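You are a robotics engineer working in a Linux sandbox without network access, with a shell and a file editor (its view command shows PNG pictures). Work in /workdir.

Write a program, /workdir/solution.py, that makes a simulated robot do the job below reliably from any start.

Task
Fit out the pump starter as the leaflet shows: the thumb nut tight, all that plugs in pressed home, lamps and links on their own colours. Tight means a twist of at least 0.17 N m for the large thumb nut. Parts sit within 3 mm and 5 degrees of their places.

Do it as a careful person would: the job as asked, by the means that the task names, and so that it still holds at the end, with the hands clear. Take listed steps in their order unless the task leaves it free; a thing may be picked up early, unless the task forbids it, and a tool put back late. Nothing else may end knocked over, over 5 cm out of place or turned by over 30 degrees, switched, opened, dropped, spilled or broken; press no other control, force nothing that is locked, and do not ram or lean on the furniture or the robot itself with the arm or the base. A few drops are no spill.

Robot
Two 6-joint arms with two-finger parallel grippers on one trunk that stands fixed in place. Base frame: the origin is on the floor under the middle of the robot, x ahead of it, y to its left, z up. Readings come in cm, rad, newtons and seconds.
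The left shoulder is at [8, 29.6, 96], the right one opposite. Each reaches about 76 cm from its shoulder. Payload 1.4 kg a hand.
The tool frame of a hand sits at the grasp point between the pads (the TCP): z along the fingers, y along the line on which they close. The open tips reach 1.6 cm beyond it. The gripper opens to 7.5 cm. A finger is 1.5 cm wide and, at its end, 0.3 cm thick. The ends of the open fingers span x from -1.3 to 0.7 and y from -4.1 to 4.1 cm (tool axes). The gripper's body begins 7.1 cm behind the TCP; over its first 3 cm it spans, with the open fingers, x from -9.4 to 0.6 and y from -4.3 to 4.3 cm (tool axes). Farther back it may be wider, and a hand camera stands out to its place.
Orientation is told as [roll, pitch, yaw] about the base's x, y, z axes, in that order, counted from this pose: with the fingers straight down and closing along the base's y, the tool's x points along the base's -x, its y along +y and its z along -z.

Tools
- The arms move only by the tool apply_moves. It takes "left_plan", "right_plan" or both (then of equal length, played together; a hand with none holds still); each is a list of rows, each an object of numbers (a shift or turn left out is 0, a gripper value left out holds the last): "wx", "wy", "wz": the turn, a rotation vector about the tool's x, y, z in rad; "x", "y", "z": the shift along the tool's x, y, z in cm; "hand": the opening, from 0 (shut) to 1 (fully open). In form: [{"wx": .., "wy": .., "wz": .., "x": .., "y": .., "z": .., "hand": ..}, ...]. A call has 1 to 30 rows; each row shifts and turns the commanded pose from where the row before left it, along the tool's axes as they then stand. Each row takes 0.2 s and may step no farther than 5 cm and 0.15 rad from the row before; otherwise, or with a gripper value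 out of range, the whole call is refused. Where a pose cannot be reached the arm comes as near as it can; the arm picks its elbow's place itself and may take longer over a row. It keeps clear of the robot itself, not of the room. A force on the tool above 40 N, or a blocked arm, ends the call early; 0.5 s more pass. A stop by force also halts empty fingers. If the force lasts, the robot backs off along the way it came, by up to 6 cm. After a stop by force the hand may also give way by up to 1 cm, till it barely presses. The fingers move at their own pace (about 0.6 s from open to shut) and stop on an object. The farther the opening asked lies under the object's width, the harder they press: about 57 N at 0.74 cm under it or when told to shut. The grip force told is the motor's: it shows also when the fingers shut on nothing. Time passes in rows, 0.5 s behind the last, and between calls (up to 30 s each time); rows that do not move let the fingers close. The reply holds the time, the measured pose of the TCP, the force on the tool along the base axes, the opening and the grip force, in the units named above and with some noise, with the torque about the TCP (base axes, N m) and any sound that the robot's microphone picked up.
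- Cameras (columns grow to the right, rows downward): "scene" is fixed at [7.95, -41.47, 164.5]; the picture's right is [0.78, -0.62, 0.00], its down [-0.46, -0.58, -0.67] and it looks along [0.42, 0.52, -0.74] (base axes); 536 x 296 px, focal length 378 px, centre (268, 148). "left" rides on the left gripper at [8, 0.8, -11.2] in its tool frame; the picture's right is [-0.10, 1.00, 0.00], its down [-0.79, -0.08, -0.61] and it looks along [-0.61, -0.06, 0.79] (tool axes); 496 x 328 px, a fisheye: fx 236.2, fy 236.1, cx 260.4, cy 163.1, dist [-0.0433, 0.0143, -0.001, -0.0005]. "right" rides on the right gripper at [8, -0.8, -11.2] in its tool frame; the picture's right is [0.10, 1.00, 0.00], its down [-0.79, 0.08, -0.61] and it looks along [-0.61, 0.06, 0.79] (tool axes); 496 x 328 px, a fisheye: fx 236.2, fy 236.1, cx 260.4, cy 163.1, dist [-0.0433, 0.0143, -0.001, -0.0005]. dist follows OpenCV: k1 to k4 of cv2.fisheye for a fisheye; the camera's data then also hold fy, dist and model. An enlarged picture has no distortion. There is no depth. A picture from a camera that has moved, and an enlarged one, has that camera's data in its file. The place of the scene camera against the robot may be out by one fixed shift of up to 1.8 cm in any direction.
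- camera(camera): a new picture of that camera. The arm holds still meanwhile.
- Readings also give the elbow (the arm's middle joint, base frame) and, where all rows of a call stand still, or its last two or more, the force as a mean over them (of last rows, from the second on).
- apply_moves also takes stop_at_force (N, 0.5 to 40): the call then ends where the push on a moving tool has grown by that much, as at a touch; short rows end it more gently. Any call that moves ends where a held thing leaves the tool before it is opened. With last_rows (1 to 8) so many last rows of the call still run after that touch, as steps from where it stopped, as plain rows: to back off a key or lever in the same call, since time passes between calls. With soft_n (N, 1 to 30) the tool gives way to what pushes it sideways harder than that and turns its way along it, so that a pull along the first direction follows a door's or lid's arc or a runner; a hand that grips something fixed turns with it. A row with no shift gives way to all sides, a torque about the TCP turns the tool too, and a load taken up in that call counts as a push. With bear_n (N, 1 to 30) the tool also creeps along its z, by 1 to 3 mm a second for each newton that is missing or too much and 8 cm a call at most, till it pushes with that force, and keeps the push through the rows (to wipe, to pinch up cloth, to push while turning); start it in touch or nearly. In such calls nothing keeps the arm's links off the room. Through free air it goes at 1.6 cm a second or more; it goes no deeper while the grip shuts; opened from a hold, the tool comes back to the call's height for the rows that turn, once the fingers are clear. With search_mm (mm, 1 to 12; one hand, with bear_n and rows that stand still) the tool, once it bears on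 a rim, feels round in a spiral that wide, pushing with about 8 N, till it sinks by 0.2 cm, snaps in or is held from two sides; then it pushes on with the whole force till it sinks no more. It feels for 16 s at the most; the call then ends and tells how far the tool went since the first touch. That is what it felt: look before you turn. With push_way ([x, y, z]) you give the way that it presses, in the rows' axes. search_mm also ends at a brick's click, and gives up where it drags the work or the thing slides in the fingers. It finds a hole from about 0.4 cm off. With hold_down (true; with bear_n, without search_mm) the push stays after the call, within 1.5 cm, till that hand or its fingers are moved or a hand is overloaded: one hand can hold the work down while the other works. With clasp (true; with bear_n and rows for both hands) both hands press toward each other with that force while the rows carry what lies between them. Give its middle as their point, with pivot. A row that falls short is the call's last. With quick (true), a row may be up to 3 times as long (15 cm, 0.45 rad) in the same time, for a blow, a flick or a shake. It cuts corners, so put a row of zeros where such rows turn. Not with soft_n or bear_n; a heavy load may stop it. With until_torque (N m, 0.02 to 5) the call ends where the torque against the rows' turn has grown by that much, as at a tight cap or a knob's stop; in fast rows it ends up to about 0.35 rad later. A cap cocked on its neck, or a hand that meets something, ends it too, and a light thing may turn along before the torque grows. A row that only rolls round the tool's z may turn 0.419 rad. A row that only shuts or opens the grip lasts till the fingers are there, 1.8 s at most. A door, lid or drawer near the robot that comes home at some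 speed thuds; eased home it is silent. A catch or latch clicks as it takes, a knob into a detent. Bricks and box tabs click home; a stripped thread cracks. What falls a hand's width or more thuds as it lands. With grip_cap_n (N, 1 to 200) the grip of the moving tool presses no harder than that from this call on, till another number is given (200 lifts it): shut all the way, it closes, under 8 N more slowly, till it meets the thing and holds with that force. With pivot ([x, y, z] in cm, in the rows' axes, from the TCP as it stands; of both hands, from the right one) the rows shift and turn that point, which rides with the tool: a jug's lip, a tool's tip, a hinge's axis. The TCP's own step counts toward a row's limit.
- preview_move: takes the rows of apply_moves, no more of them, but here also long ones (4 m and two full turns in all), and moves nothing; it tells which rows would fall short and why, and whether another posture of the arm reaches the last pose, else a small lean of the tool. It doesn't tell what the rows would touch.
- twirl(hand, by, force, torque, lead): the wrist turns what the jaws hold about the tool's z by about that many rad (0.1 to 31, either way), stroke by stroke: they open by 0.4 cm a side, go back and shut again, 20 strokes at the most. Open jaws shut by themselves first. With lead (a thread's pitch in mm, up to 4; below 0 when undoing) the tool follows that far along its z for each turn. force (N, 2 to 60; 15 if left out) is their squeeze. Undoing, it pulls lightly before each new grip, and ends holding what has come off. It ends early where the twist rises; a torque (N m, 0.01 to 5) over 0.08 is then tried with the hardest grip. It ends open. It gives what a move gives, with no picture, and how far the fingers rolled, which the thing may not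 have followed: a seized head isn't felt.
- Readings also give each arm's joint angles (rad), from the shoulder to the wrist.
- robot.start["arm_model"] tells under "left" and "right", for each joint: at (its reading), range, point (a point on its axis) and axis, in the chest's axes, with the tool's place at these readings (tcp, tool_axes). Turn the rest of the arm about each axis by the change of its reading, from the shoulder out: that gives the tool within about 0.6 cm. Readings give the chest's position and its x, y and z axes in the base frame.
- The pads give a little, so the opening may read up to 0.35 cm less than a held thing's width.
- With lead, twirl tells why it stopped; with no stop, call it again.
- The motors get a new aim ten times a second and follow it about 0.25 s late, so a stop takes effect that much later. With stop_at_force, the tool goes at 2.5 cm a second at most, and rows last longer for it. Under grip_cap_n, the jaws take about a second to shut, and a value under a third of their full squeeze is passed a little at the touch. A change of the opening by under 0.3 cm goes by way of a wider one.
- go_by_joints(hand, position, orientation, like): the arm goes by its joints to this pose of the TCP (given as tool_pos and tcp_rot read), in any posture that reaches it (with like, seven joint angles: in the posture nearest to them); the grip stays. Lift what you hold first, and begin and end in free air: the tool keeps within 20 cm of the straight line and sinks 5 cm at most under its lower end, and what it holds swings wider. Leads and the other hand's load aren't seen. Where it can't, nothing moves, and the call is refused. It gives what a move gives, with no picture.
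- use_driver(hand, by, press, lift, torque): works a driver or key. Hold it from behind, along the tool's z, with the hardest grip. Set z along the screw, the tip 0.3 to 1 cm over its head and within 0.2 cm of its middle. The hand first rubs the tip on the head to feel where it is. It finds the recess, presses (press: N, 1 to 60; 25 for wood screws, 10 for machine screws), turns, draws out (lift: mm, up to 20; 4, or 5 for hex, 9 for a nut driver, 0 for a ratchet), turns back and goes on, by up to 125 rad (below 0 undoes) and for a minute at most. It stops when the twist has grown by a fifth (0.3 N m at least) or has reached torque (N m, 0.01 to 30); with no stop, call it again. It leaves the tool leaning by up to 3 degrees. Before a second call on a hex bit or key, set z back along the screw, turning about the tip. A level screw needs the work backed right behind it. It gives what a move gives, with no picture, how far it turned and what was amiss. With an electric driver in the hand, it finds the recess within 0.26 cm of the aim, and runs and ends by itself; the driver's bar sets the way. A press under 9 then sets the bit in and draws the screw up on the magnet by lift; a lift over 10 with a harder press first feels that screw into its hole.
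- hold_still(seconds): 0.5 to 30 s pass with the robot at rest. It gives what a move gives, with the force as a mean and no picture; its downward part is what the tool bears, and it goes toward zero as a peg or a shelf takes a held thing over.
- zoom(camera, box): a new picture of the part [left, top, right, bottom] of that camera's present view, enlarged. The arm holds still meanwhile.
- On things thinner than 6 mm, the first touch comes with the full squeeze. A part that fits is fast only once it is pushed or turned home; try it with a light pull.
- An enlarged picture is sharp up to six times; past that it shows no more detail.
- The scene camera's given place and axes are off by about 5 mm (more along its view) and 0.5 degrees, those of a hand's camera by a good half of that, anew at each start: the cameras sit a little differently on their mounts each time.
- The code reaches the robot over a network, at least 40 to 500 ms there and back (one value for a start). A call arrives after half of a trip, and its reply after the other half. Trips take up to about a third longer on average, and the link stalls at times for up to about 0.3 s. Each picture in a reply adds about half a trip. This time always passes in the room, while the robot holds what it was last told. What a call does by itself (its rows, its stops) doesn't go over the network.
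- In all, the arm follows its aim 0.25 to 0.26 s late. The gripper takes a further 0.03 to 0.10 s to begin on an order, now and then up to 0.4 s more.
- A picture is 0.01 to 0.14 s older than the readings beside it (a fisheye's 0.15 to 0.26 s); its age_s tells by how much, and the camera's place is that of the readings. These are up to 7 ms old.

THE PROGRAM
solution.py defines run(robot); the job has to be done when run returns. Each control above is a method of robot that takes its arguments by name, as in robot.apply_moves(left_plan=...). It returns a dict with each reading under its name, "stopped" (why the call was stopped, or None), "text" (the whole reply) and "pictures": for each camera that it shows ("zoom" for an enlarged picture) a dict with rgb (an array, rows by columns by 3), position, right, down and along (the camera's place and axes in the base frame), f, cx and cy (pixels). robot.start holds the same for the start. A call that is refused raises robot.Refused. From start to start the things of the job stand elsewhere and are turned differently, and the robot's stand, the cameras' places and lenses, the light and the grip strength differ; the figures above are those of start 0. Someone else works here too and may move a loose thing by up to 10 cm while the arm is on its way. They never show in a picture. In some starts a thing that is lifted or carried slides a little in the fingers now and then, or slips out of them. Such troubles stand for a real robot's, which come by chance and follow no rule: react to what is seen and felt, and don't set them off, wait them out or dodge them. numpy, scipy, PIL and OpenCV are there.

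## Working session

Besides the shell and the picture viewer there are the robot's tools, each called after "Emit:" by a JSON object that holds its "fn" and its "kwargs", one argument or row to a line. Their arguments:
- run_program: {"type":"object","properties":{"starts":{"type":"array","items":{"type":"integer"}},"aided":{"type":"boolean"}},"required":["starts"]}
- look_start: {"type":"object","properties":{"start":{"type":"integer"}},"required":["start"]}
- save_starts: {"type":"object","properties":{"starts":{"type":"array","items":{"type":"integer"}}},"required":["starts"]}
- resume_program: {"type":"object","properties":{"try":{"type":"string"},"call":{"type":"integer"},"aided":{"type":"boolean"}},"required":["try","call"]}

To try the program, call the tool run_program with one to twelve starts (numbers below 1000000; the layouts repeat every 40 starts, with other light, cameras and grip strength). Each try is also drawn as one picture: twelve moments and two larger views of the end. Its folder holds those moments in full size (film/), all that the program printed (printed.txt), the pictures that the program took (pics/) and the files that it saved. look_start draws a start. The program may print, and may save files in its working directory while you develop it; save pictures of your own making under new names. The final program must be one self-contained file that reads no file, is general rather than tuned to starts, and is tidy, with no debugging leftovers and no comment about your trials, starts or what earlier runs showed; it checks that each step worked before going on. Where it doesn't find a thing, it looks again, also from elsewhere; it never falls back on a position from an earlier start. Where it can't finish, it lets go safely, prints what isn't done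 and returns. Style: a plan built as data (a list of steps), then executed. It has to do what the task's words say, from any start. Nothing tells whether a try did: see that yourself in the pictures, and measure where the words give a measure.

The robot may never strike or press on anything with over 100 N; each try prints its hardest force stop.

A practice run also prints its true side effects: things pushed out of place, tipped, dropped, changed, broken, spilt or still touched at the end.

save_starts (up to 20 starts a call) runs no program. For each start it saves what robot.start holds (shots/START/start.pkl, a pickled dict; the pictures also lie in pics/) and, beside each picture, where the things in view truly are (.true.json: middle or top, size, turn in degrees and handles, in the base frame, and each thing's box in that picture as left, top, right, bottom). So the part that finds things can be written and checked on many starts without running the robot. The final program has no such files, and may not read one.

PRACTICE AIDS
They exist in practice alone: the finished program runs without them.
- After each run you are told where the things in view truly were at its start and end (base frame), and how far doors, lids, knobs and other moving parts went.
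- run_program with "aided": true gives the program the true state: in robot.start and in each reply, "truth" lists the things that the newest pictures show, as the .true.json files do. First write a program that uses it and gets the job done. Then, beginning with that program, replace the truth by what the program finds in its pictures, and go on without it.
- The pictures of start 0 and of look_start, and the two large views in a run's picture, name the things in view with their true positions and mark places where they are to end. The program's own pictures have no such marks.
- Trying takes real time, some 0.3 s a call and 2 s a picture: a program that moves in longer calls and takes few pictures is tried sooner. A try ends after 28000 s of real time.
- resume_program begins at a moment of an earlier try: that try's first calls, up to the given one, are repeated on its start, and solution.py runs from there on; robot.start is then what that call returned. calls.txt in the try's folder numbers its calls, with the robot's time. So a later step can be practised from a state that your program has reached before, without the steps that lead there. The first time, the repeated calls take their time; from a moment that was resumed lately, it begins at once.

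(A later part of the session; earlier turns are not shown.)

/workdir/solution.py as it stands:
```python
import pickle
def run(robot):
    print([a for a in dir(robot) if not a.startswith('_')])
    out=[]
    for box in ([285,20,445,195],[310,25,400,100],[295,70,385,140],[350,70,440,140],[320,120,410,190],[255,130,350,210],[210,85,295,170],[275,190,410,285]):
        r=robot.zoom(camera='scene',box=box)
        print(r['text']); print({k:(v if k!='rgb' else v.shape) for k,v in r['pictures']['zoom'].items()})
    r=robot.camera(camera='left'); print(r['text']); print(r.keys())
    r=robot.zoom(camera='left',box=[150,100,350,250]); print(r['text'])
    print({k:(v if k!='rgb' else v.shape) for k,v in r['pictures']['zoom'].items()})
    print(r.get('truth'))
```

View /workdir/runs/003_start0/film.png

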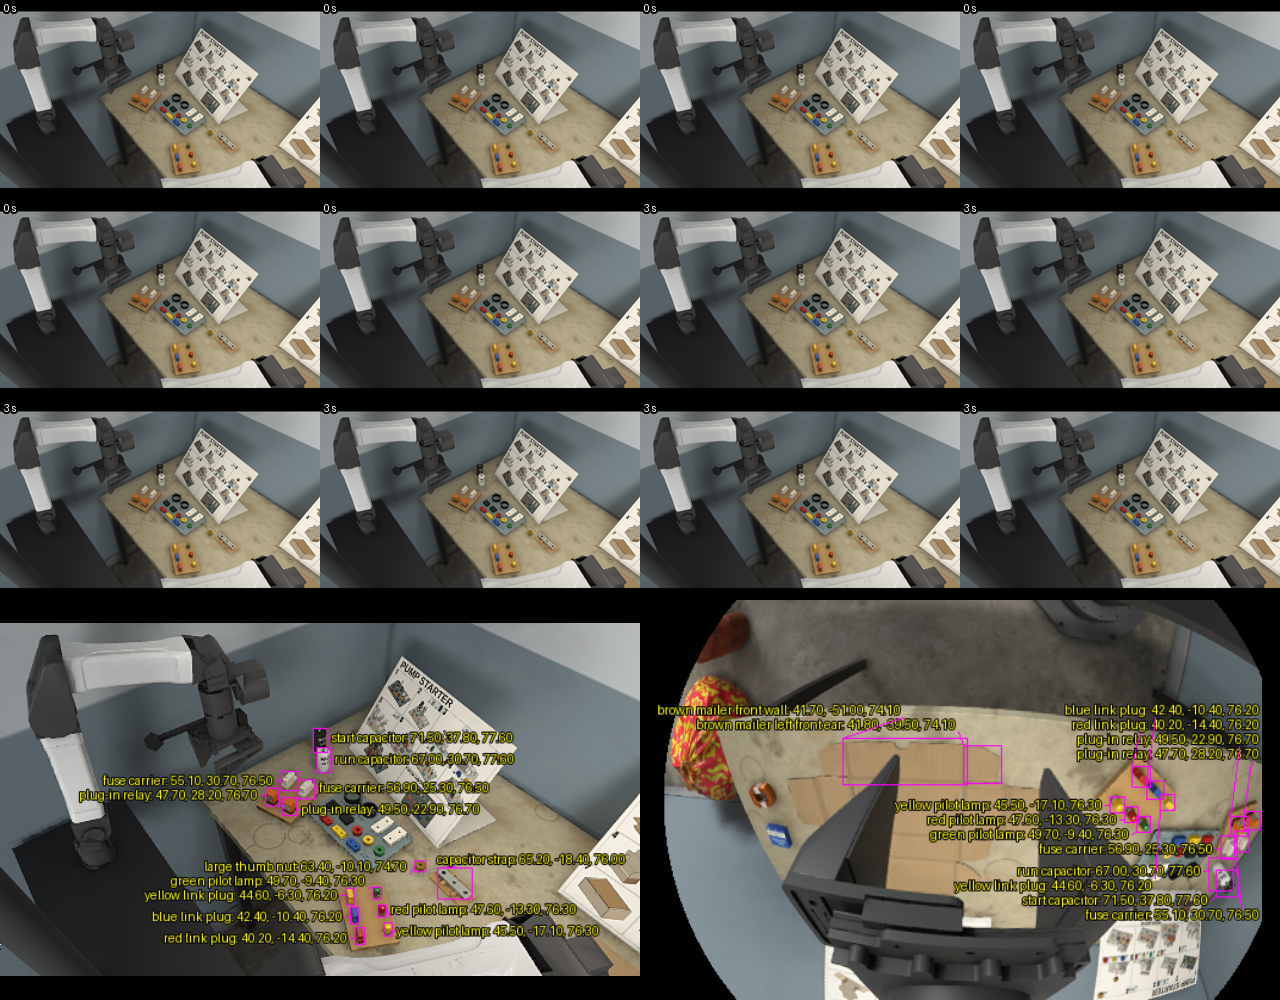

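```bash
cd /workdir; cat > mont.py <<'E'
import sys
from PIL import Image
def mont(files,out,cols=2,scale=1.0):
    ims=[Image.open(f).convert('RGB') if isinstance(f,str) else (f if isinstance(f,Image.Image) else Image.fromarray(f)) for f in files]
    ims=[i.resize((int(i.width*scale),int(i.height*scale)),Image.LANCZOS) for i in ims]
    w=max(i.width for i in ims);h=max(i.height for i in ims)
    rows=(len(ims)+cols-1)//cols
    W=Image.new('RGB',(w*cols,h*rows))
    for j,i in enumerate(ims): W.paste(i,((j%cols)*w,(j//cols)*h))
    W.save(out)
if __name__=='__main__':
    mont(sys.argv[4:],sys.argv[1],int(sys.argv[2]),float(sys.argv[3]))
E
python3 mont.py v/a.png 2 1.5 runs/003_start0/pics/00[1-8]_zoom.png
```

```text
(no output)
```

View /workdir/v/a.png

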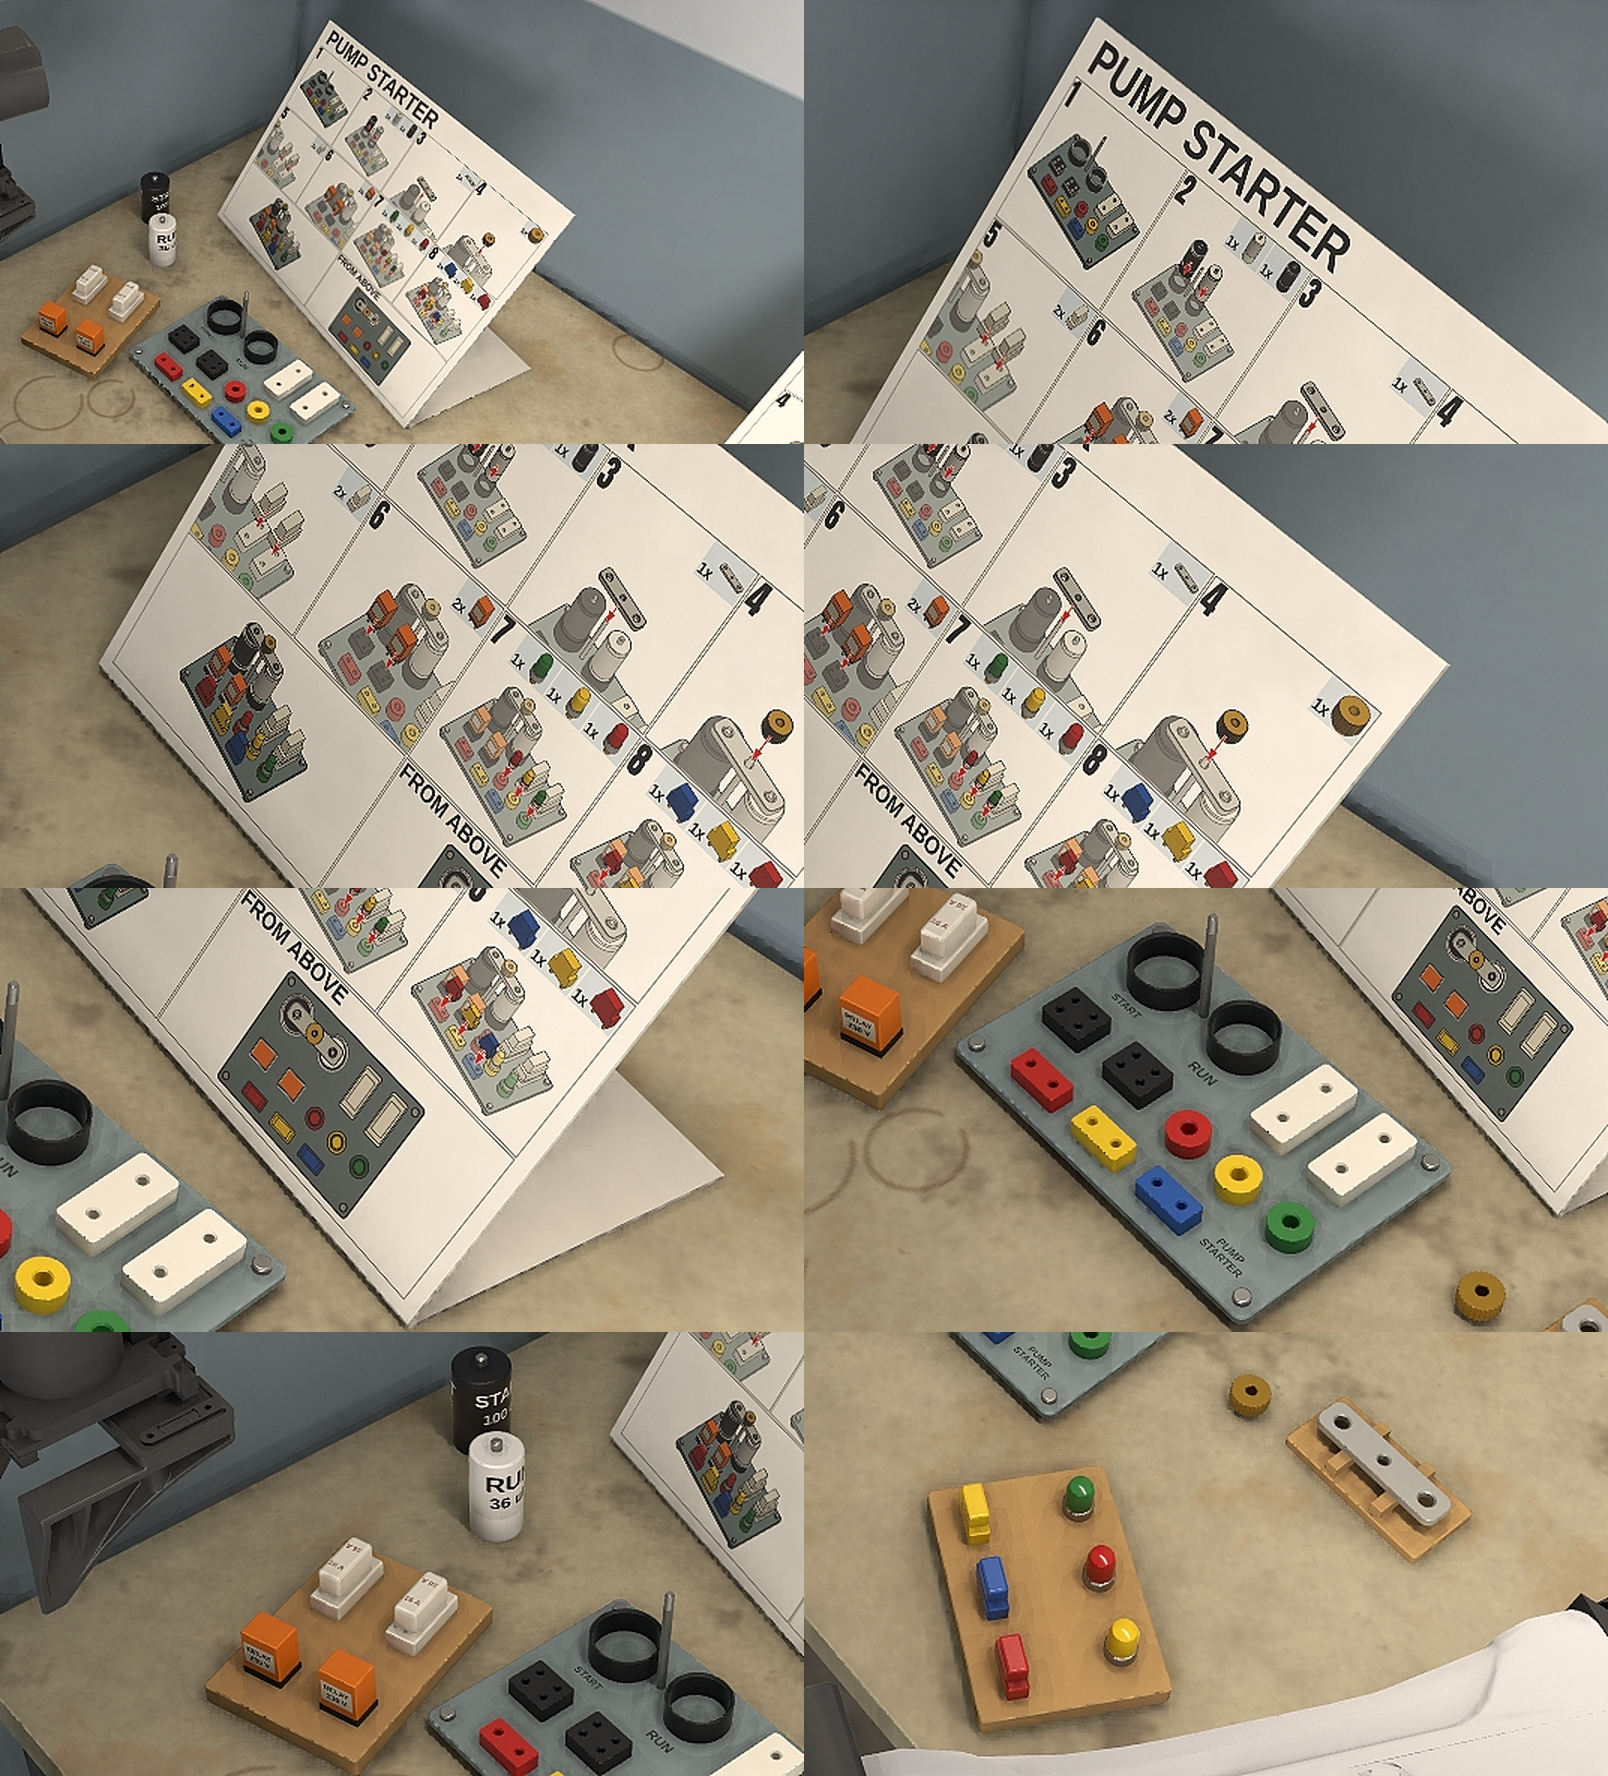

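```bash
cd /workdir; cat > t1.py <<'E'
import json,numpy as np,pickle
c=json.load(open('runs/003_start0/pics/006_zoom.json'))
def bp(c,u,v,z):
    d=np.array(c['along'])+np.array(c['right'])*(u-c['cx'])/c['f']+np.array(c['down'])*(v-c['cy'])/c['f']
    p=np.array(c['position']); return p+d*(z-p[2])/d[2]
for n,(u,v),z in [('s1',(976,1044),75.2),('s2',(1430,1162),75.2),('s3',(1242,1296),75.2),('stud',(1205,1015),75),('red',(1187,1129),76),('green',(1290,1221),76),('fuse2',(1362,1155),76),('nut',(1481,1290),75.4)]:
    print(n,bp(c,(u-804)/1.5,(v-888)/1.5,z).round(1))
for i in range(0,40,4):
    d=pickle.load(open(f'shots/{i}/start.pkl','rb'))
    print(i,d['chest position'],d['chest axes'],{k:(round(p['f'],1),p['cx'],p['cy'],p.get('dist')) for k,p in d['pictures'].items()})
    print(np.array(d['arm_model']['left']['point'])[[0,1,3,4]].tolist())
import collections
P=collections.defaultdict(list)
for i in range(40):
    T={}
    for c in ['scene','left','right']:
        for t in json.load(open(f'shots/{i}/pics/000_{c}.true.json'))['things']:
            T[(t['name'],tuple(t['centre']))]=t
    for (n,c),t in T.items(): P[n].append(list(c)+[t.get('yaw',0)]+t.get('size',[0,0,0]))
for n,v in P.items():
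    v=np.array(v); print(n,len(v),v.min(0),v.max(0))
E
python3 t1.py
```

```text
s1 [53.9 19.6 75.2]
s2 [67.8 -2.  75.2]
s3 [54.1 -2.  75.2]
stud [65.5 13.4 75. ]
red [58.7  7.3 76. ]
green [58.8 -0.5 76. ]
fuse2 [64.8  0.2 76. ]
nut [63.7 -9.4 75.4]
0 [-0.02, 0.01, 95.99] [[1.0, 0.0, 0.0], [0.0, 1.0, 0.0], [0.0, 0.0, 1.0]] {'scene': (378.2, 268.0, 148.0, None), 'right': (236.2, 260.4, 163.1, array([-0.0433,  0.0143, -0.001 , -0.0005])), 'left': (236.2, 260.4, 163.1, array([-0.0433,  0.0143, -0.001 , -0.0005]))}
[[6.0, 30.0, -4.09], [7.95, 29.57, 0.0], [11.47, 28.81, 26.15], [36.08, 23.47, 27.68]]
4 [-0.01, 0.01, 96.0] [[1.0, 0.0, 0.0], [0.0, 1.0, 0.0], [0.0, 0.0, 1.0]] {'scene': (302.0, 268.0, 148.0, None), 'right': (236.2, 260.4, 163.1, array([-0.0433,  0.0143, -0.001 , -0.0005])), 'left': (236.2, 260.4, 163.1, array([-0.0433,  0.0143, -0.001 , -0.0005]))}
[[6.0, 30.0, -4.09], [7.95, 29.58, 0.0], [11.42, 28.83, 26.16], [36.03, 23.53, 27.69]]
8 [0.01, 0.01, 96.0] [[1.0, 0.0, 0.0], [0.0, 1.0, 0.0], [0.0, 0.0, 1.0]] {'scene': (300.4, 268.0, 148.0, None), 'right': (236.2, 260.4, 163.1, array([-0.0433,  0.0143, -0.001 , -0.0005])), 'left': (236.2, 260.4, 163.1, array([-0.0433,  0.0143, -0.001 , -0.0005]))}
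[[6.0, 30.0, -4.09], [7.98, 29.7, 0.0], [9.31, 29.51, 26.37], [34.23, 25.81, 27.7]]
12 [0.02, 0.02, 96.0] [[1.0, 0.0, 0.0], [0.0, 1.0, 0.0], [0.0, 0.0, 1.0]] {'scene': (302.7, 268.0, 148.0, None), 'right': (236.2, 260.4, 163.1, array([-0.0433,  0.0143, -0.001 , -0.0005])), 'left': (236.2, 260.4, 163.1, array([-0.0433,  0.0143, -0.001 , -0.0005]))}
[[6.0, 30.0, -4.09], [7.97, 29.66, 0.0], [10.15, 29.28, 26.31], [34.97, 24.97, 27.63]]
16 [0.01, -0.0, 95.98] [[1.0, 0.0, 0.0], [0.0, 1.0, 0.0], [0.0, 0.0, 1.0]] {'scene': (406.6, 268.0, 148.0, None), 'right': (236.2, 260.4, 163.1, array([-0.0433,  0.0143, -0.001 , -0.0005])), 'left': (236.2, 260.4, 163.1, array([-0.0433,  0.0143, -0.001 , -0.0005]))}
[[6.0, 30.0, -4.09], [7.8, 29.13, 0.0], [10.93, 27.61, 26.17], [33.17, 16.85, 31.28]]
20 [-0.0, 0.0, 95.99] [[1.0, 0.0, 0.0], [0.0, 1.0, 0.0], [0.0, 0.0, 1.0]] {'scene': (404.6, 268.0, 148.0, None), 'right': (236.2, 260.4, 163.1, array([-0.0433,  0.0143, -0.001 , -0.0005])), 'left': (236.2, 260.4, 163.1, array([-0.0433,  0.0143, -0.001 , -0.0005]))}
[[6.0, 30.0, -4.09], [7.98, 29.69, 0.0], [9.62, 29.43, 26.35], [34.51, 25.49, 27.61]]
24 [-0.01, 0.01, 96.0] [[1.0, 0.0, 0.0], [0.0, 1.0, 0.0], [0.0, 0.0, 1.0]] {'scene': (247.8, 268.0, 148.0, None), 'right': (236.2, 260.4, 163.1, array([-0.0433,  0.0143, -0.001 , -0.0005])), 'left': (236.2, 260.4, 163.1, array([-0.0433,  0.0143, -0.001 , -0.0005]))}
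[[6.0, 30.0, -4.09], [7.93, 29.49, 0.0], [12.99, 28.16, 25.88], [37.32, 21.77, 27.72]]
28 [-0.0, 0.02, 95.99] [[1.0, 0.0, 0.0], [0.0, 1.0, 0.0], [0.0, 0.0, 1.0]] {'scene': (389.5, 268.0, 148.0, None), 'right': (236.2, 260.4, 163.1, array([-0.0433,  0.0143, -0.001 , -0.0005])), 'left': (236.2, 260.4, 163.1, array([-0.0433,  0.0143, -0.001 , -0.0005]))}
[[6.0, 30.0, -4.09], [7.98, 29.71, 0.0], [9.19, 29.54, 26.37], [34.13, 25.97, 27.62]]
32 [0.01, -0.01, 95.99] [[1.0, 0.0, 0.0], [0.0, 1.0, 0.0], [0.0, 0.0, 1.0]] {'scene': (396.2, 268.0, 148.0, None), 'right': (236.2, 260.4, 163.1, array([-0.0433,  0.0143, -0.001 , -0.0005])), 'left': (236.2, 260.4, 163.1, array([-0.0433,  0.0143, -0.001 , -0.0005]))}
[[6.0, 30.0, -4.09], [7.87, 29.29, 0.0], [7.45, 29.45, 26.4], [30.56, 20.72, 31.45]]
36 [-0.02, -0.02, 96.0] [[1.0, 0.0, 0.0], [0.0, 1.0, 0.0], [0.0, 0.0, 1.0]] {'scene': (353.0, 268.0, 148.0, None), 'right': (236.2, 260.4, 163.1, array([-0.0433,  0.0143, -0.001 , -0.0005])), 'left': (236.2, 260.4, 163.1, array([-0.0433,  0.0143, -0.001 , -0.0005]))}
[[6.0, 30.0, -4.09], [7.99, 29.79, 0.0], [8.01, 29.78, 26.4], [33.06, 27.12, 27.6]]
start capacitor 40 [  51.2   24.6   77.6 -115.     4.     4.     7.3] [ 75.8  39.7  77.6 -54.    4.    4.    7.3]
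run capacitor 40 [  53.4   17.    77.6 -128.     3.5    3.5    7.3] [ 71.2  31.9  77.6 -60.    3.5   3.5   7.3]
capacitor strap 40 [  64.8  -18.4   76.  -125.     8.8    2.2    0.6] [ 78.5  -8.4  76.  -54.    8.8   2.2   0.6]
fuse carrier 80 [  47.3   14.5   76.5 -120.     2.2    5.     3.9] [ 57.1  37.9  76.5 -53.    2.2   5.    3.9]
plug-in relay 80 [  39.6   15.1   76.7 -120.     2.8    2.2    4.4] [ 49.5  38.3  76.7 -53.    2.8   2.2   4.4]
red pilot lamp 40 [  44.8  -18.2   76.3 -128.     1.8    1.8    3.6] [ 52.7  -1.8  76.3 -55.    1.8   1.8   3.6]
red link plug 40 [  38.5  -23.2   76.2 -128.     3.     1.2    3.3] [ 47.5  -8.4  76.2 -55.    3.    1.2   3.3]
yellow pilot lamp 40 [  44.5  -22.4   76.3 -128.     1.8    1.8    3.6] [ 53.1  -5.8  76.3 -55.    1.8   1.8   3.6]
yellow link plug 40 [  38.9  -14.5   76.2 -128.     3.     1.2    3.3] [ 47.5   0.8  76.2 -55.    3.    1.2   3.3]
green pilot lamp 40 [  44.9  -14.1   76.3 -128.     1.8    1.8    3.6] [ 52.4   2.2  76.3 -55.    1.8   1.8   3.6]
blue link plug 40 [  38.8  -18.9   76.2 -128.     3.     1.2    3.3] [ 46.8  -3.8  76.2 -55.    3.    1.2   3.3]
large thumb nut 39 [  46.6  -16.9   74.7 -124.     2.4    2.4    1.4] [ 70.3  -2.5  74.7 -52.    2.4   2.4   1.4]
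brown mailer left front ear 28 [ 41.8 -39.5  74.1   0.    0.    0.    0. ] [ 41.8 -39.5  74.1   0.    0.    0.    0. ]
brown mailer front wall 20 [ 41.7 -51.   74.1   0.    0.    0.    0. ] [ 41.7 -51.   74.1   0.    0.    0.    0. ]
fuse block 20 [  44.2   17.6   74.7 -117.    11.2   15.     1.4] [ 53.1  34.   74.7 -55.   11.2  15.    1.4]
lamp block 12 [  44.2  -17.9   74.7 -126.    14.    10.4    1.4] [ 49.8  -9.4  74.7 -65.   14.   10.4   1.4]
brown mailer left outer wall 1 [ 50.5 -38.5  74.1   0.    0.    0.    0. ] [ 50.5 -38.5  74.1   0.    0.    0.    0. ]
```

```bash
cd /workdir; cat > t2.py <<'E'
import json,numpy as np,pickle,cv2
from mont import mont
ims=[]
for i in range(40):
    T={}
    for c in ['scene','left','right']:
        for t in json.load(open(f'shots/{i}/pics/000_{c}.true.json'))['things']:
            T[t['name']]=t
    f=lambda n:(T[n]['centre'][:2],T[n]['yaw']) if n in T else None
    print(i,f('capacitor strap'),f('large thumb nut'),f('start capacitor'),f('run capacitor'))
    c=pickle.load(open(f'shots/{i}/start.pkl','rb'))['pictures']['scene']
    s=0.25
    X,Y=np.meshgrid(np.arange(90,30,-s),np.arange(48,-32,-s),indexing='ij')
    P=np.stack([X,Y,np.full_like(X,75.)],-1)-c['position']
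    z=P@c['along'];u=P@c['right']/z*c['f']+c['cx'];v=P@c['down']/z*c['f']+c['cy']
    im=cv2.remap(c['rgb'],u.astype('f4'),v.astype('f4'),cv2.INTER_CUBIC)
    cv2.putText(im,str(i),(5,15),0,0.5,(255,255,0))
    ims.append(im)
mont(ims[:20],'v/a.png',5,1);mont(ims[20:],'v/b.png',5,1)
E
python3 t2.py
```

```text
0 ([65.2, -18.4], -92.0) ([63.4, -10.1], -114.0) ([71.5, 37.8], -73.0) ([67.0, 30.7], -89.0)
1 ([69.1, -15.7], -108.0) ([60.7, -16.1], -85.0) ([59.9, 27.9], -93.0) ([69.0, 26.8], -87.0)
2 ([66.7, -9.9], -115.0) ([59.3, -8.6], -105.0) ([58.1, 38.5], -73.0) ([65.7, 31.8], -104.0)
3 ([65.2, -10.3], -85.0) ([57.9, -14.5], -52.0) ([74.2, 30.3], -57.0) ([64.5, 24.3], -66.0)
4 ([66.4, -15.5], -107.0) ([59.2, -5.5], -124.0) ([51.2, 32.7], -108.0) ([64.8, 25.5], -60.0)
5 ([67.4, -13.7], -98.0) ([55.1, -14.0], -91.0) ([63.1, 36.0], -94.0) ([65.1, 25.6], -96.0)
6 ([66.4, -18.0], -112.0) ([66.8, -8.9], -54.0) ([68.2, 38.2], -56.0) ([61.7, 26.5], -71.0)
7 ([70.0, -17.3], -77.0) ([66.8, -6.7], -70.0) ([64.1, 33.6], -103.0) ([62.0, 22.5], -64.0)
8 ([68.0, -17.1], -54.0) ([55.5, -12.7], -93.0) ([73.1, 35.9], -82.0) ([63.3, 25.7], -103.0)
9 ([66.9, -15.4], -125.0) ([55.1, -12.2], -121.0) ([64.8, 36.2], -55.0) ([67.8, 29.5], -110.0)
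10 ([66.8, -16.9], -101.0) ([58.3, -9.8], -83.0) ([64.7, 37.8], -88.0) ([65.7, 31.9], -104.0)
11 ([67.9, -13.7], -90.0) ([55.4, -16.1], -67.0) ([75.8, 34.4], -54.0) ([69.1, 24.8], -85.0)
12 ([67.2, -18.0], -104.0) ([60.5, -13.4], -96.0) ([63.0, 34.2], -64.0) ([70.4, 20.8], -103.0)
13 ([66.2, -12.5], -114.0) ([57.8, -10.7], -99.0) ([66.1, 35.6], -58.0) ([71.2, 24.7], -91.0)
14 ([69.4, -18.4], -86.0) ([67.1, -7.1], -75.0) ([64.4, 35.7], -77.0) ([67.2, 21.9], -81.0)
15 ([64.8, -15.2], -83.0) ([53.9, -11.1], -82.0) ([65.0, 35.0], -90.0) ([66.7, 26.6], -100.0)
16 ([67.5, -12.6], -82.0) ([60.9, -5.3], -102.0) ([59.3, 32.4], -101.0) ([67.4, 30.7], -97.0)
17 ([71.0, -10.4], -82.0) ([63.0, -16.2], -103.0) ([56.8, 35.7], -107.0) ([69.3, 27.7], -98.0)
18 ([67.0, -13.9], -116.0) ([56.8, -11.0], -93.0) ([65.7, 37.7], -102.0) ([65.7, 30.9], -86.0)
19 ([66.2, -10.0], -108.0) ([56.8, -10.4], -105.0) ([64.4, 34.7], -98.0) ([60.5, 24.6], -104.0)
20 ([70.9, -15.0], -65.0) ([57.9, -14.5], -64.0) ([63.1, 36.0], -100.0) ([69.8, 21.1], -92.0)
21 ([65.8, -15.1], -77.0) None ([65.8, 32.8], -107.0) ([66.4, 23.7], -87.0)
22 ([67.9, -17.1], -94.0) ([56.4, -5.6], -93.0) ([67.0, 37.6], -76.0) ([56.7, 22.9], -84.0)
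23 ([69.9, -15.2], -83.0) ([63.3, -16.6], -53.0) ([71.6, 24.6], -100.0) ([62.8, 28.9], -105.0)
24 ([73.2, -15.5], -103.0) ([64.8, -8.3], -109.0) ([68.5, 35.7], -94.0) ([63.9, 26.9], -95.0)
25 ([64.8, -13.0], -91.0) ([69.9, -4.4], -105.0) ([72.8, 26.4], -57.0) ([64.9, 24.5], -82.0)
26 ([65.0, -11.6], -98.0) ([54.7, -7.4], -98.0) ([63.6, 34.9], -83.0) ([62.7, 28.7], -92.0)
27 ([70.0, -14.4], -108.0) ([57.2, -15.1], -87.0) ([64.3, 38.4], -85.0) ([71.1, 17.0], -87.0)
28 ([67.0, -14.9], -94.0) ([60.4, -12.4], -76.0) ([73.4, 32.7], -84.0) ([53.4, 21.6], -68.0)
29 ([67.1, -10.9], -93.0) ([70.3, -2.5], -91.0) ([72.1, 28.7], -96.0) ([65.8, 26.7], -71.0)
30 ([69.3, -13.7], -90.0) ([62.2, -7.0], -86.0) ([65.7, 35.8], -115.0) ([67.4, 23.6], -97.0)
31 ([66.5, -12.8], -78.0) ([59.3, -16.8], -87.0) ([70.1, 33.8], -102.0) ([65.4, 26.9], -83.0)
32 ([65.3, -9.9], -87.0) ([59.2, -8.7], -102.0) ([57.5, 27.7], -90.0) ([63.5, 24.1], -62.0)
33 ([67.9, -16.6], -110.0) ([68.5, -7.4], -92.0) ([72.8, 37.9], -78.0) ([64.4, 25.0], -60.0)
34 ([70.5, -8.4], -80.0) ([62.8, -16.9], -111.0) ([70.3, 36.2], -80.0) ([65.3, 27.1], -100.0)
35 ([66.0, -15.1], -102.0) ([58.4, -13.2], -96.0) ([66.2, 35.3], -107.0) ([68.6, 25.4], -71.0)
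36 ([70.3, -13.6], -105.0) ([60.9, -16.1], -97.0) ([64.7, 37.6], -112.0) ([61.5, 24.9], -63.0)
37 ([78.5, -12.7], -83.0) ([46.6, -6.4], -122.0) ([65.0, 33.7], -88.0) ([66.1, 25.7], -98.0)
38 ([66.8, -14.7], -87.0) ([58.8, -5.1], -115.0) ([58.2, 32.8], -66.0) ([59.8, 22.1], -68.0)
39 ([70.8, -15.7], -95.0) ([59.5, -5.0], -65.0) ([59.6, 39.7], -93.0) ([70.5, 30.5], -128.0)
```

View /workdir/v/a.png

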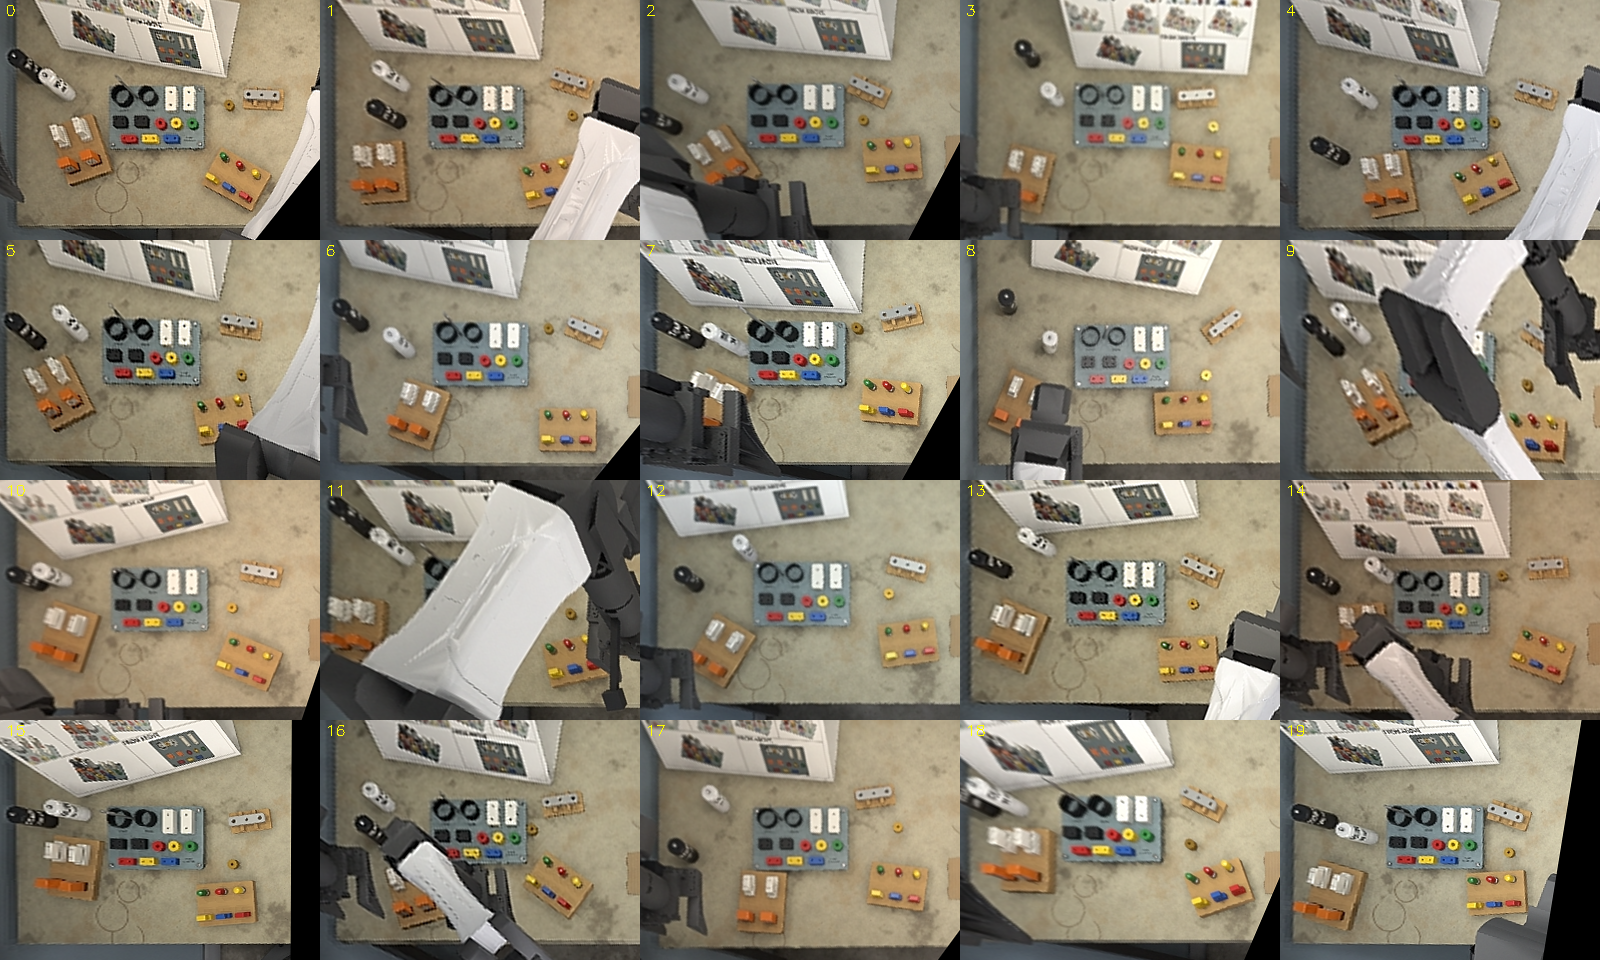

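View /workdir/v/b.png

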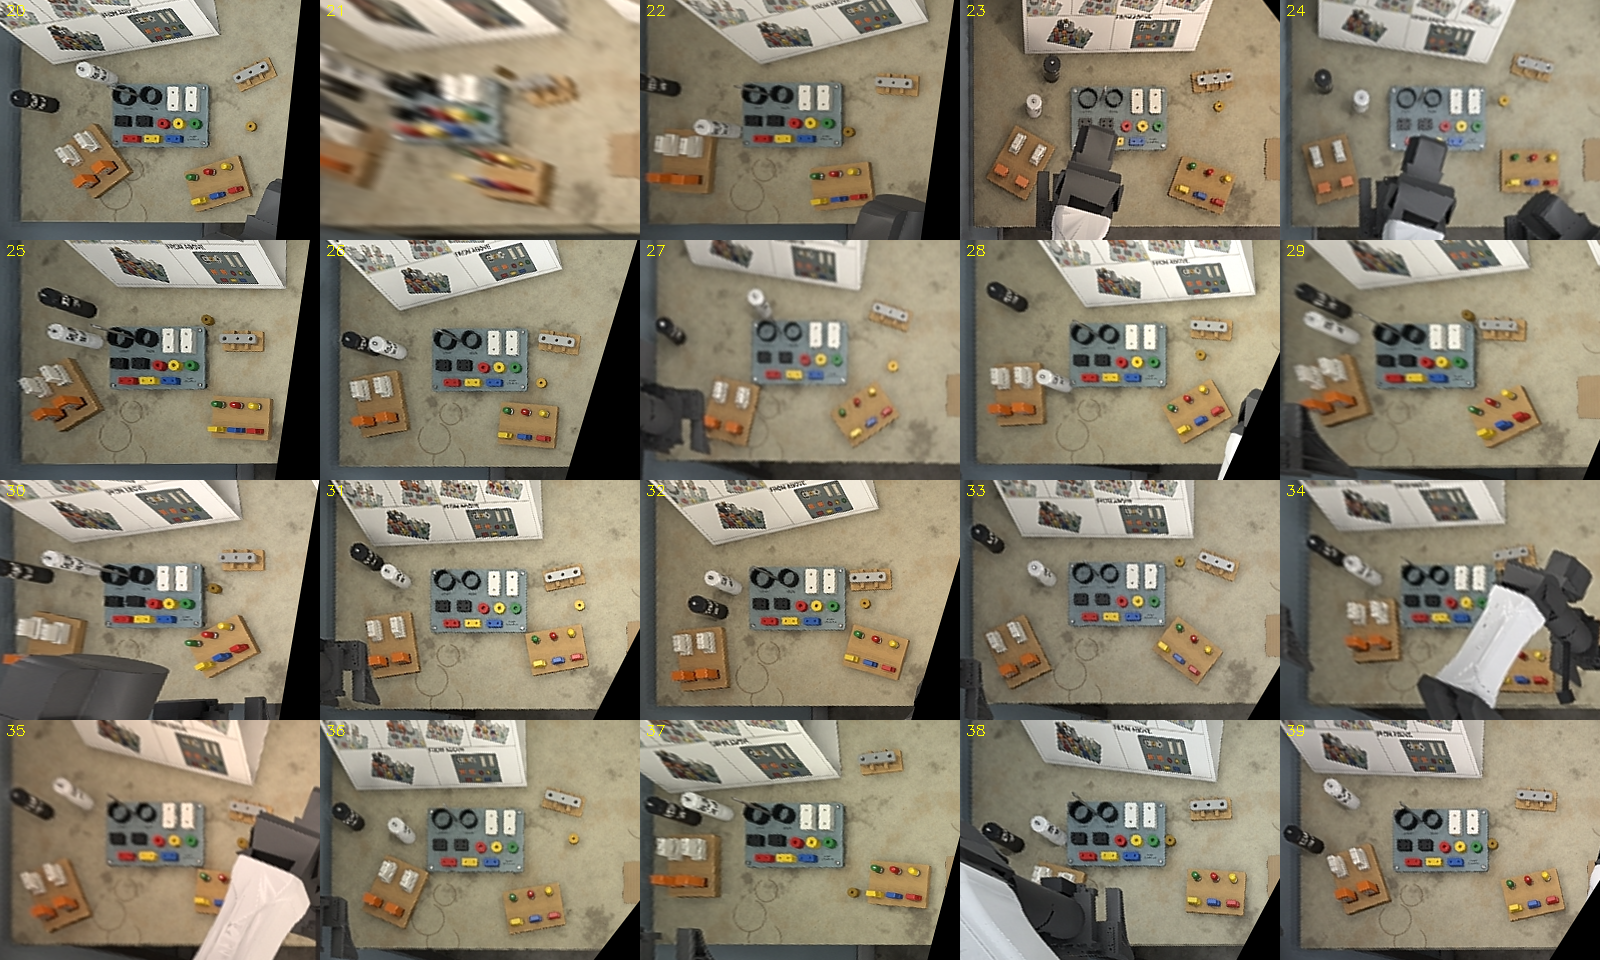

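```bash
cd /workdir; cat > kin.py <<'E'
import numpy as np
from scipy.spatial.transform import Rotation as Rot
def rv(v): return Rot.from_rotvec(v).as_matrix()
def vr(R): return Rot.from_matrix(R).as_rotvec()
def T_(R=None,p=(0,0,0)):
    T=np.eye(4)
    if R is not None: T[:3,:3]=R
    T[:3,3]=p
    return T
inv=np.linalg.inv
DOWN=np.diag([-1.,1,-1])
def tool_rot(yaw,pitch,roll=0.):
    return rv([0,0,yaw])@rv([roll,0,0])@rv([0,-pitch,0])@DOWN
def read_pose(r,h):
    return T_(Rot.from_euler('xyz',r[h+'_tcp_rot']).as_matrix()@DOWN,r[h+'_tool_pos'])
J=[0,1,3,4,5,6]
class Arm:
    def __init__(s,start,h):
        m=start['arm_model'][h]; c=np.array(start['chest position'])
        s.at=np.array(m['at'])[J]; s.rng=np.array(m['range'])[J]
        s.pt=np.array(m['point'])[J]+c; s.ax=np.array(m['axis'])[J]; s.ax/=np.linalg.norm(s.ax,axis=1)[:,None]
        U,_,V=np.linalg.svd(np.array(m['tool_axes']).T)
        s.T0=T_(U@V,np.array(m['tcp'])+c)
        s.K=[np.array([[0,-a[2],a[1]],[a[2],0,-a[0]],[-a[1],a[0],0]]) for a in s.ax]
    def fk(s,q,jac=False):
        T=np.eye(4);A=[];P=[]
        for i in range(6):
            A.append(T[:3,:3]@s.ax[i]);P.append(T[:3,:3]@s.pt[i]+T[:3,3])
            d=q[i]-s.at[i];K=s.K[i]
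            R=np.eye(3)+np.sin(d)*K+(1-np.cos(d))*K@K
            T=T@T_(R,s.pt[i]-R@s.pt[i])
        T=T@s.T0
        if not jac: return T
        A=np.array(A);P=np.array(P)
        return T,np.vstack([np.cross(A,T[:3,3]-P).T,A.T]),P
    def ik(s,T,q=None):
        q=np.array(s.at if q is None else q,float)
        for it in range(60):
            F,Jm,_=s.fk(q,True)
            e=np.r_[T[:3,3]-F[:3,3],20*vr(T[:3,:3]@F[:3,:3].T)]
            if np.linalg.norm(e)<2e-3: return q
            Jm[3:]*=20
            d=np.linalg.solve(Jm.T@Jm+0.3*np.eye(6),Jm.T@e)
            q=np.clip(q+d/max(1,np.abs(d).max()/0.4),s.rng[:,0],s.rng[:,1])
        return None
E
cat > t3.py <<'E'
from kin import *
import pickle
st=pickle.load(open('shots/0/start.pkl','rb'))
A={h:Arm(st,h) for h in('left','right')}
a=A['left']
print(a.fk(a.at).round(3), read_pose(st,'left').round(3))
q=a.at.copy();q[0]=0;q[1]=0;q[2]=np.pi/2;q[3]=0;q[4]=np.pi/2;q[5]=0
T,Jm,P=a.fk(q,True);print(T.round(3),P.round(2),Jm[3:].T.round(3))
def minpitch(h,p,yaw):
    for th in range(0,91,3):
        q=A[h].ik(T_(tool_rot(np.radians(yaw),np.radians(th)),p))
        if q is not None and q[2]>0.4: return th,q.round(2)
for n,h,p,y in [('startcup','left',(65.3,16.2,81),-13),('runcup','left',(65.3,10.4,81),-18),('stud','left',(65.3,13.3,85),-16),('stud+30','left',(65.3,13.3,85),14),('stud-30','left',(65.3,13.3,85),-46),('studR','right',(65.3,13.3,85),36),
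 ('fuse','left',(64.8,0.2,79),0),('fuseR','right',(64.8,0.2,79),0),('relay','left',(59,11.5,79),0),('lamp','right',(58.7,7.3,79),35),('lampL','left',(58.7,-.5,79),-30),
 ('linkred','right',(54.8,15.5,79),0),('linkblue','right',(54.8,6,79),0),('linkL','left',(45,-20,78),0),('linkL2','left',(45,-20,78),-90),('linkL3','left',(54.8,6,78),-90),('cap','left',(75.8,34.4,80),4)]:
    print(n,minpitch(h,p,y))
E
python3 t3.py
```

```text
[[-1.000e+00  1.000e-03  0.000e+00  3.168e+01]
 [ 1.000e-03  1.000e+00 -6.000e-03  2.338e+01]
 [-0.000e+00 -6.000e-03 -1.000e+00  9.963e+01]
 [ 0.000e+00  0.000e+00  0.000e+00  1.000e+00]] [[-1.000e+00  0.000e+00  0.000e+00  3.171e+01]
 [ 0.000e+00  1.000e+00 -5.000e-03  2.336e+01]
 [ 0.000e+00 -5.000e-03 -1.000e+00  9.965e+01]
 [ 0.000e+00  0.000e+00  0.000e+00  1.000e+00]]
[[ -0.     -0.      1.     56.52 ]
 [ -0.      1.      0.     30.01 ]
 [ -1.     -0.     -0.    123.997]
 [  0.      0.      0.      1.   ]] [[  5.98  30.01  91.9 ]
 [  7.98  30.    95.99]
 [  7.98  30.01 122.39]
 [ 32.48  30.01 128.39]
 [ 39.89  30.01 132.34]
 [ 43.41  30.01 128.39]] [[ 0.  0. -1.]
 [-0.  1.  0.]
 [-0.  1.  0.]
 [-0.  1.  0.]
 [-0. -0.  1.]
 [-1. -0.  0.]]
startcup (30, array([0.23, 1.31, 0.46, 0.85, 1.57, 0.  ]))
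runcup (36, array([0.32, 1.22, 0.68, 0.62, 1.57, 0.  ]))
stud (36, array([ 0.27,  1.13,  0.7 ,  0.69,  1.57, -0.  ]))
stud+30 (39, array([0.34, 1.16, 0.63, 0.75, 1.92, 0.47]))
stud-30 (39, array([ 0.21,  1.17,  0.62,  0.76,  1.21, -0.48]))
studR (66, array([0.63, 1.42, 0.45, 0.13, 1.57, 0.  ]))
fuse (48, array([0.54, 1.33, 0.63, 0.43, 1.96, 0.38]))
fuseR (48, array([0.55, 1.35, 0.58, 0.45, 1.97, 0.39]))
relay (21, array([0.35, 1.22, 0.68, 0.9 , 1.69, 0.33]))
lamp (39, array([0.62, 1.34, 0.53, 0.59, 1.57, 0.  ]))
lampL (30, array([0.52, 1.31, 0.54, 0.77, 1.57, 0.  ]))
linkred (60, array([0.89, 1.41, 0.56, 0.34, 2.31, 0.56]))
linkblue (33, array([0.69, 1.38, 0.4 , 0.9 , 1.93, 0.61]))
linkL (54, array([1.06, 1.43, 0.48, 0.64, 2.35, 0.81]))
linkL2 (45, array([ 0.81,  1.32,  0.64,  0.55,  1.06, -0.59]))
linkL3 (18, array([ 0.44,  1.35,  0.43,  1.22,  1.29, -1.11]))
cap (54, array([-0.06,  1.4 ,  0.52,  0.28,  1.58,  0.  ]))
```

```bash
cd /workdir; cat > devlib.py <<'E'
import pickle, time
class Log:
    def __init__(s,robot):
        s.r=robot; s.start=robot.start; s.Refused=robot.Refused; s.log=[('start',{},s.slim(robot.start))]; s.tag=None
    def slim(s,r):
        d={k:v for k,v in r.items() if k not in('pictures',)}
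        d['pictures']={c:{k:v for k,v in p.items() if k!='rgb'} for c,p in r.get('pictures',{}).items()}
        d['tag']=getattr(s,'tag',None)
        return d
    def __getattr__(s,n):
        def f(**k):
            r=getattr(s.r,n)(**k); s.log.append((n,k,s.slim(r))); return r
        return f
    def save(s): pickle.dump(s.log,open('log.pkl','wb'))
class Mover:
    def __init__(s,robot):
        s.r=robot; s.last=robot.start
        s.cmd={h:read_pose(robot.start,h) for h in('left','right')}
    def rows(s,h,T,step=3.,rstep=0.1,hand=None):
        C=s.cmd[h]; w=vr(C[:3,:3].T@T[:3,:3]); d=T[:3,3]-C[:3,3]
        n=int(max(1,np.ceil(np.linalg.norm(d)/step),np.ceil(np.linalg.norm(w)/rstep)))
        out=[];R=C[:3,:3]
        for i in range(n):
            l=R.T@d/n; R=R@rv(w/n)
            o=dict(x=l[0],y=l[1],z=l[2],wx=w[0]/n,wy=w[1]/n,wz=w[2]/n)
            if hand is not None:o['hand']=hand
            out.append({k:float(v) for k,v in o.items()})
        return out
    def go(s,h,T,step=3.,rstep=0.1,hand=None,still=0,**k):
        rows=s.rows(h,T,step,rstep,hand)+[{'x':0.}]*still
        for i in range(0,len(rows),30):
            s.last=s.r.apply_moves(**{h+'_plan':rows[i:i+30]},**k)
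        s.cmd[h]=T.copy()
        return s.last
    def err(s,h):
        M=read_pose(s.last,h);C=s.cmd[h]
        return (M[:3,3]-C[:3,3]).round(2),np.degrees(vr(M[:3,:3]@C[:3,:3].T)).round(2)
E
cat > e1.py <<'E'
def run(robot):
    robot=Log(robot); m=Mover(robot); d=np.radians
    try:
        def shots(h,boxes):
            robot.camera(camera=h)
            for b in boxes: robot.zoom(camera=h,box=b)
        r=m.go('left',T_(tool_rot(0,d(20)),(52,8,97)))
        print(r['text'],r.keys(),r['pictures'].keys()); print(m.err('left'))
        for i in range(3):
            m.go('left',m.cmd['left']); print('again',m.err('left'))
        shots('left',[[150,10,370,230]])
        for p,y,t in [((58,8,90),0,20),((62,14,88),0,40),((62,2,88),0,45),((58,12,88),-35,35),((58,6,90),25,40),((56,10,84),0,40)]:
            r=m.go('left',T_(tool_rot(d(y),d(t)),p)); print(p,y,t,m.err('left'),r['stopped'],r['left_force'])
            shots('left',[[150,10,370,230]])
        robot.camera(camera='scene')
        robot.zoom(camera='scene',box=[190,70,350,200])
        robot.camera(camera='right')
        r=m.go('left',T_(tool_rot(0,d(35)),(50,10,90)))
        r=m.go('right',T_(tool_rot(d(90),d(40)),(42,-14,93))); print(m.err('right'),r['stopped'])
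        shots('right',[[150,40,370,260]])
        r=m.go('left',m.cmd['left'],hand=0,still=3)
        shots('right',[[150,40,370,260]])
        shots('left',[[200,100,320,220]])
        r=m.go('left',m.cmd['left'],hand=.3,still=3)
        shots('left',[[200,100,320,220]])
    finally: robot.save()
E
cat kin.py devlib.py e1.py > solution.py
```

```text
(no output)
```

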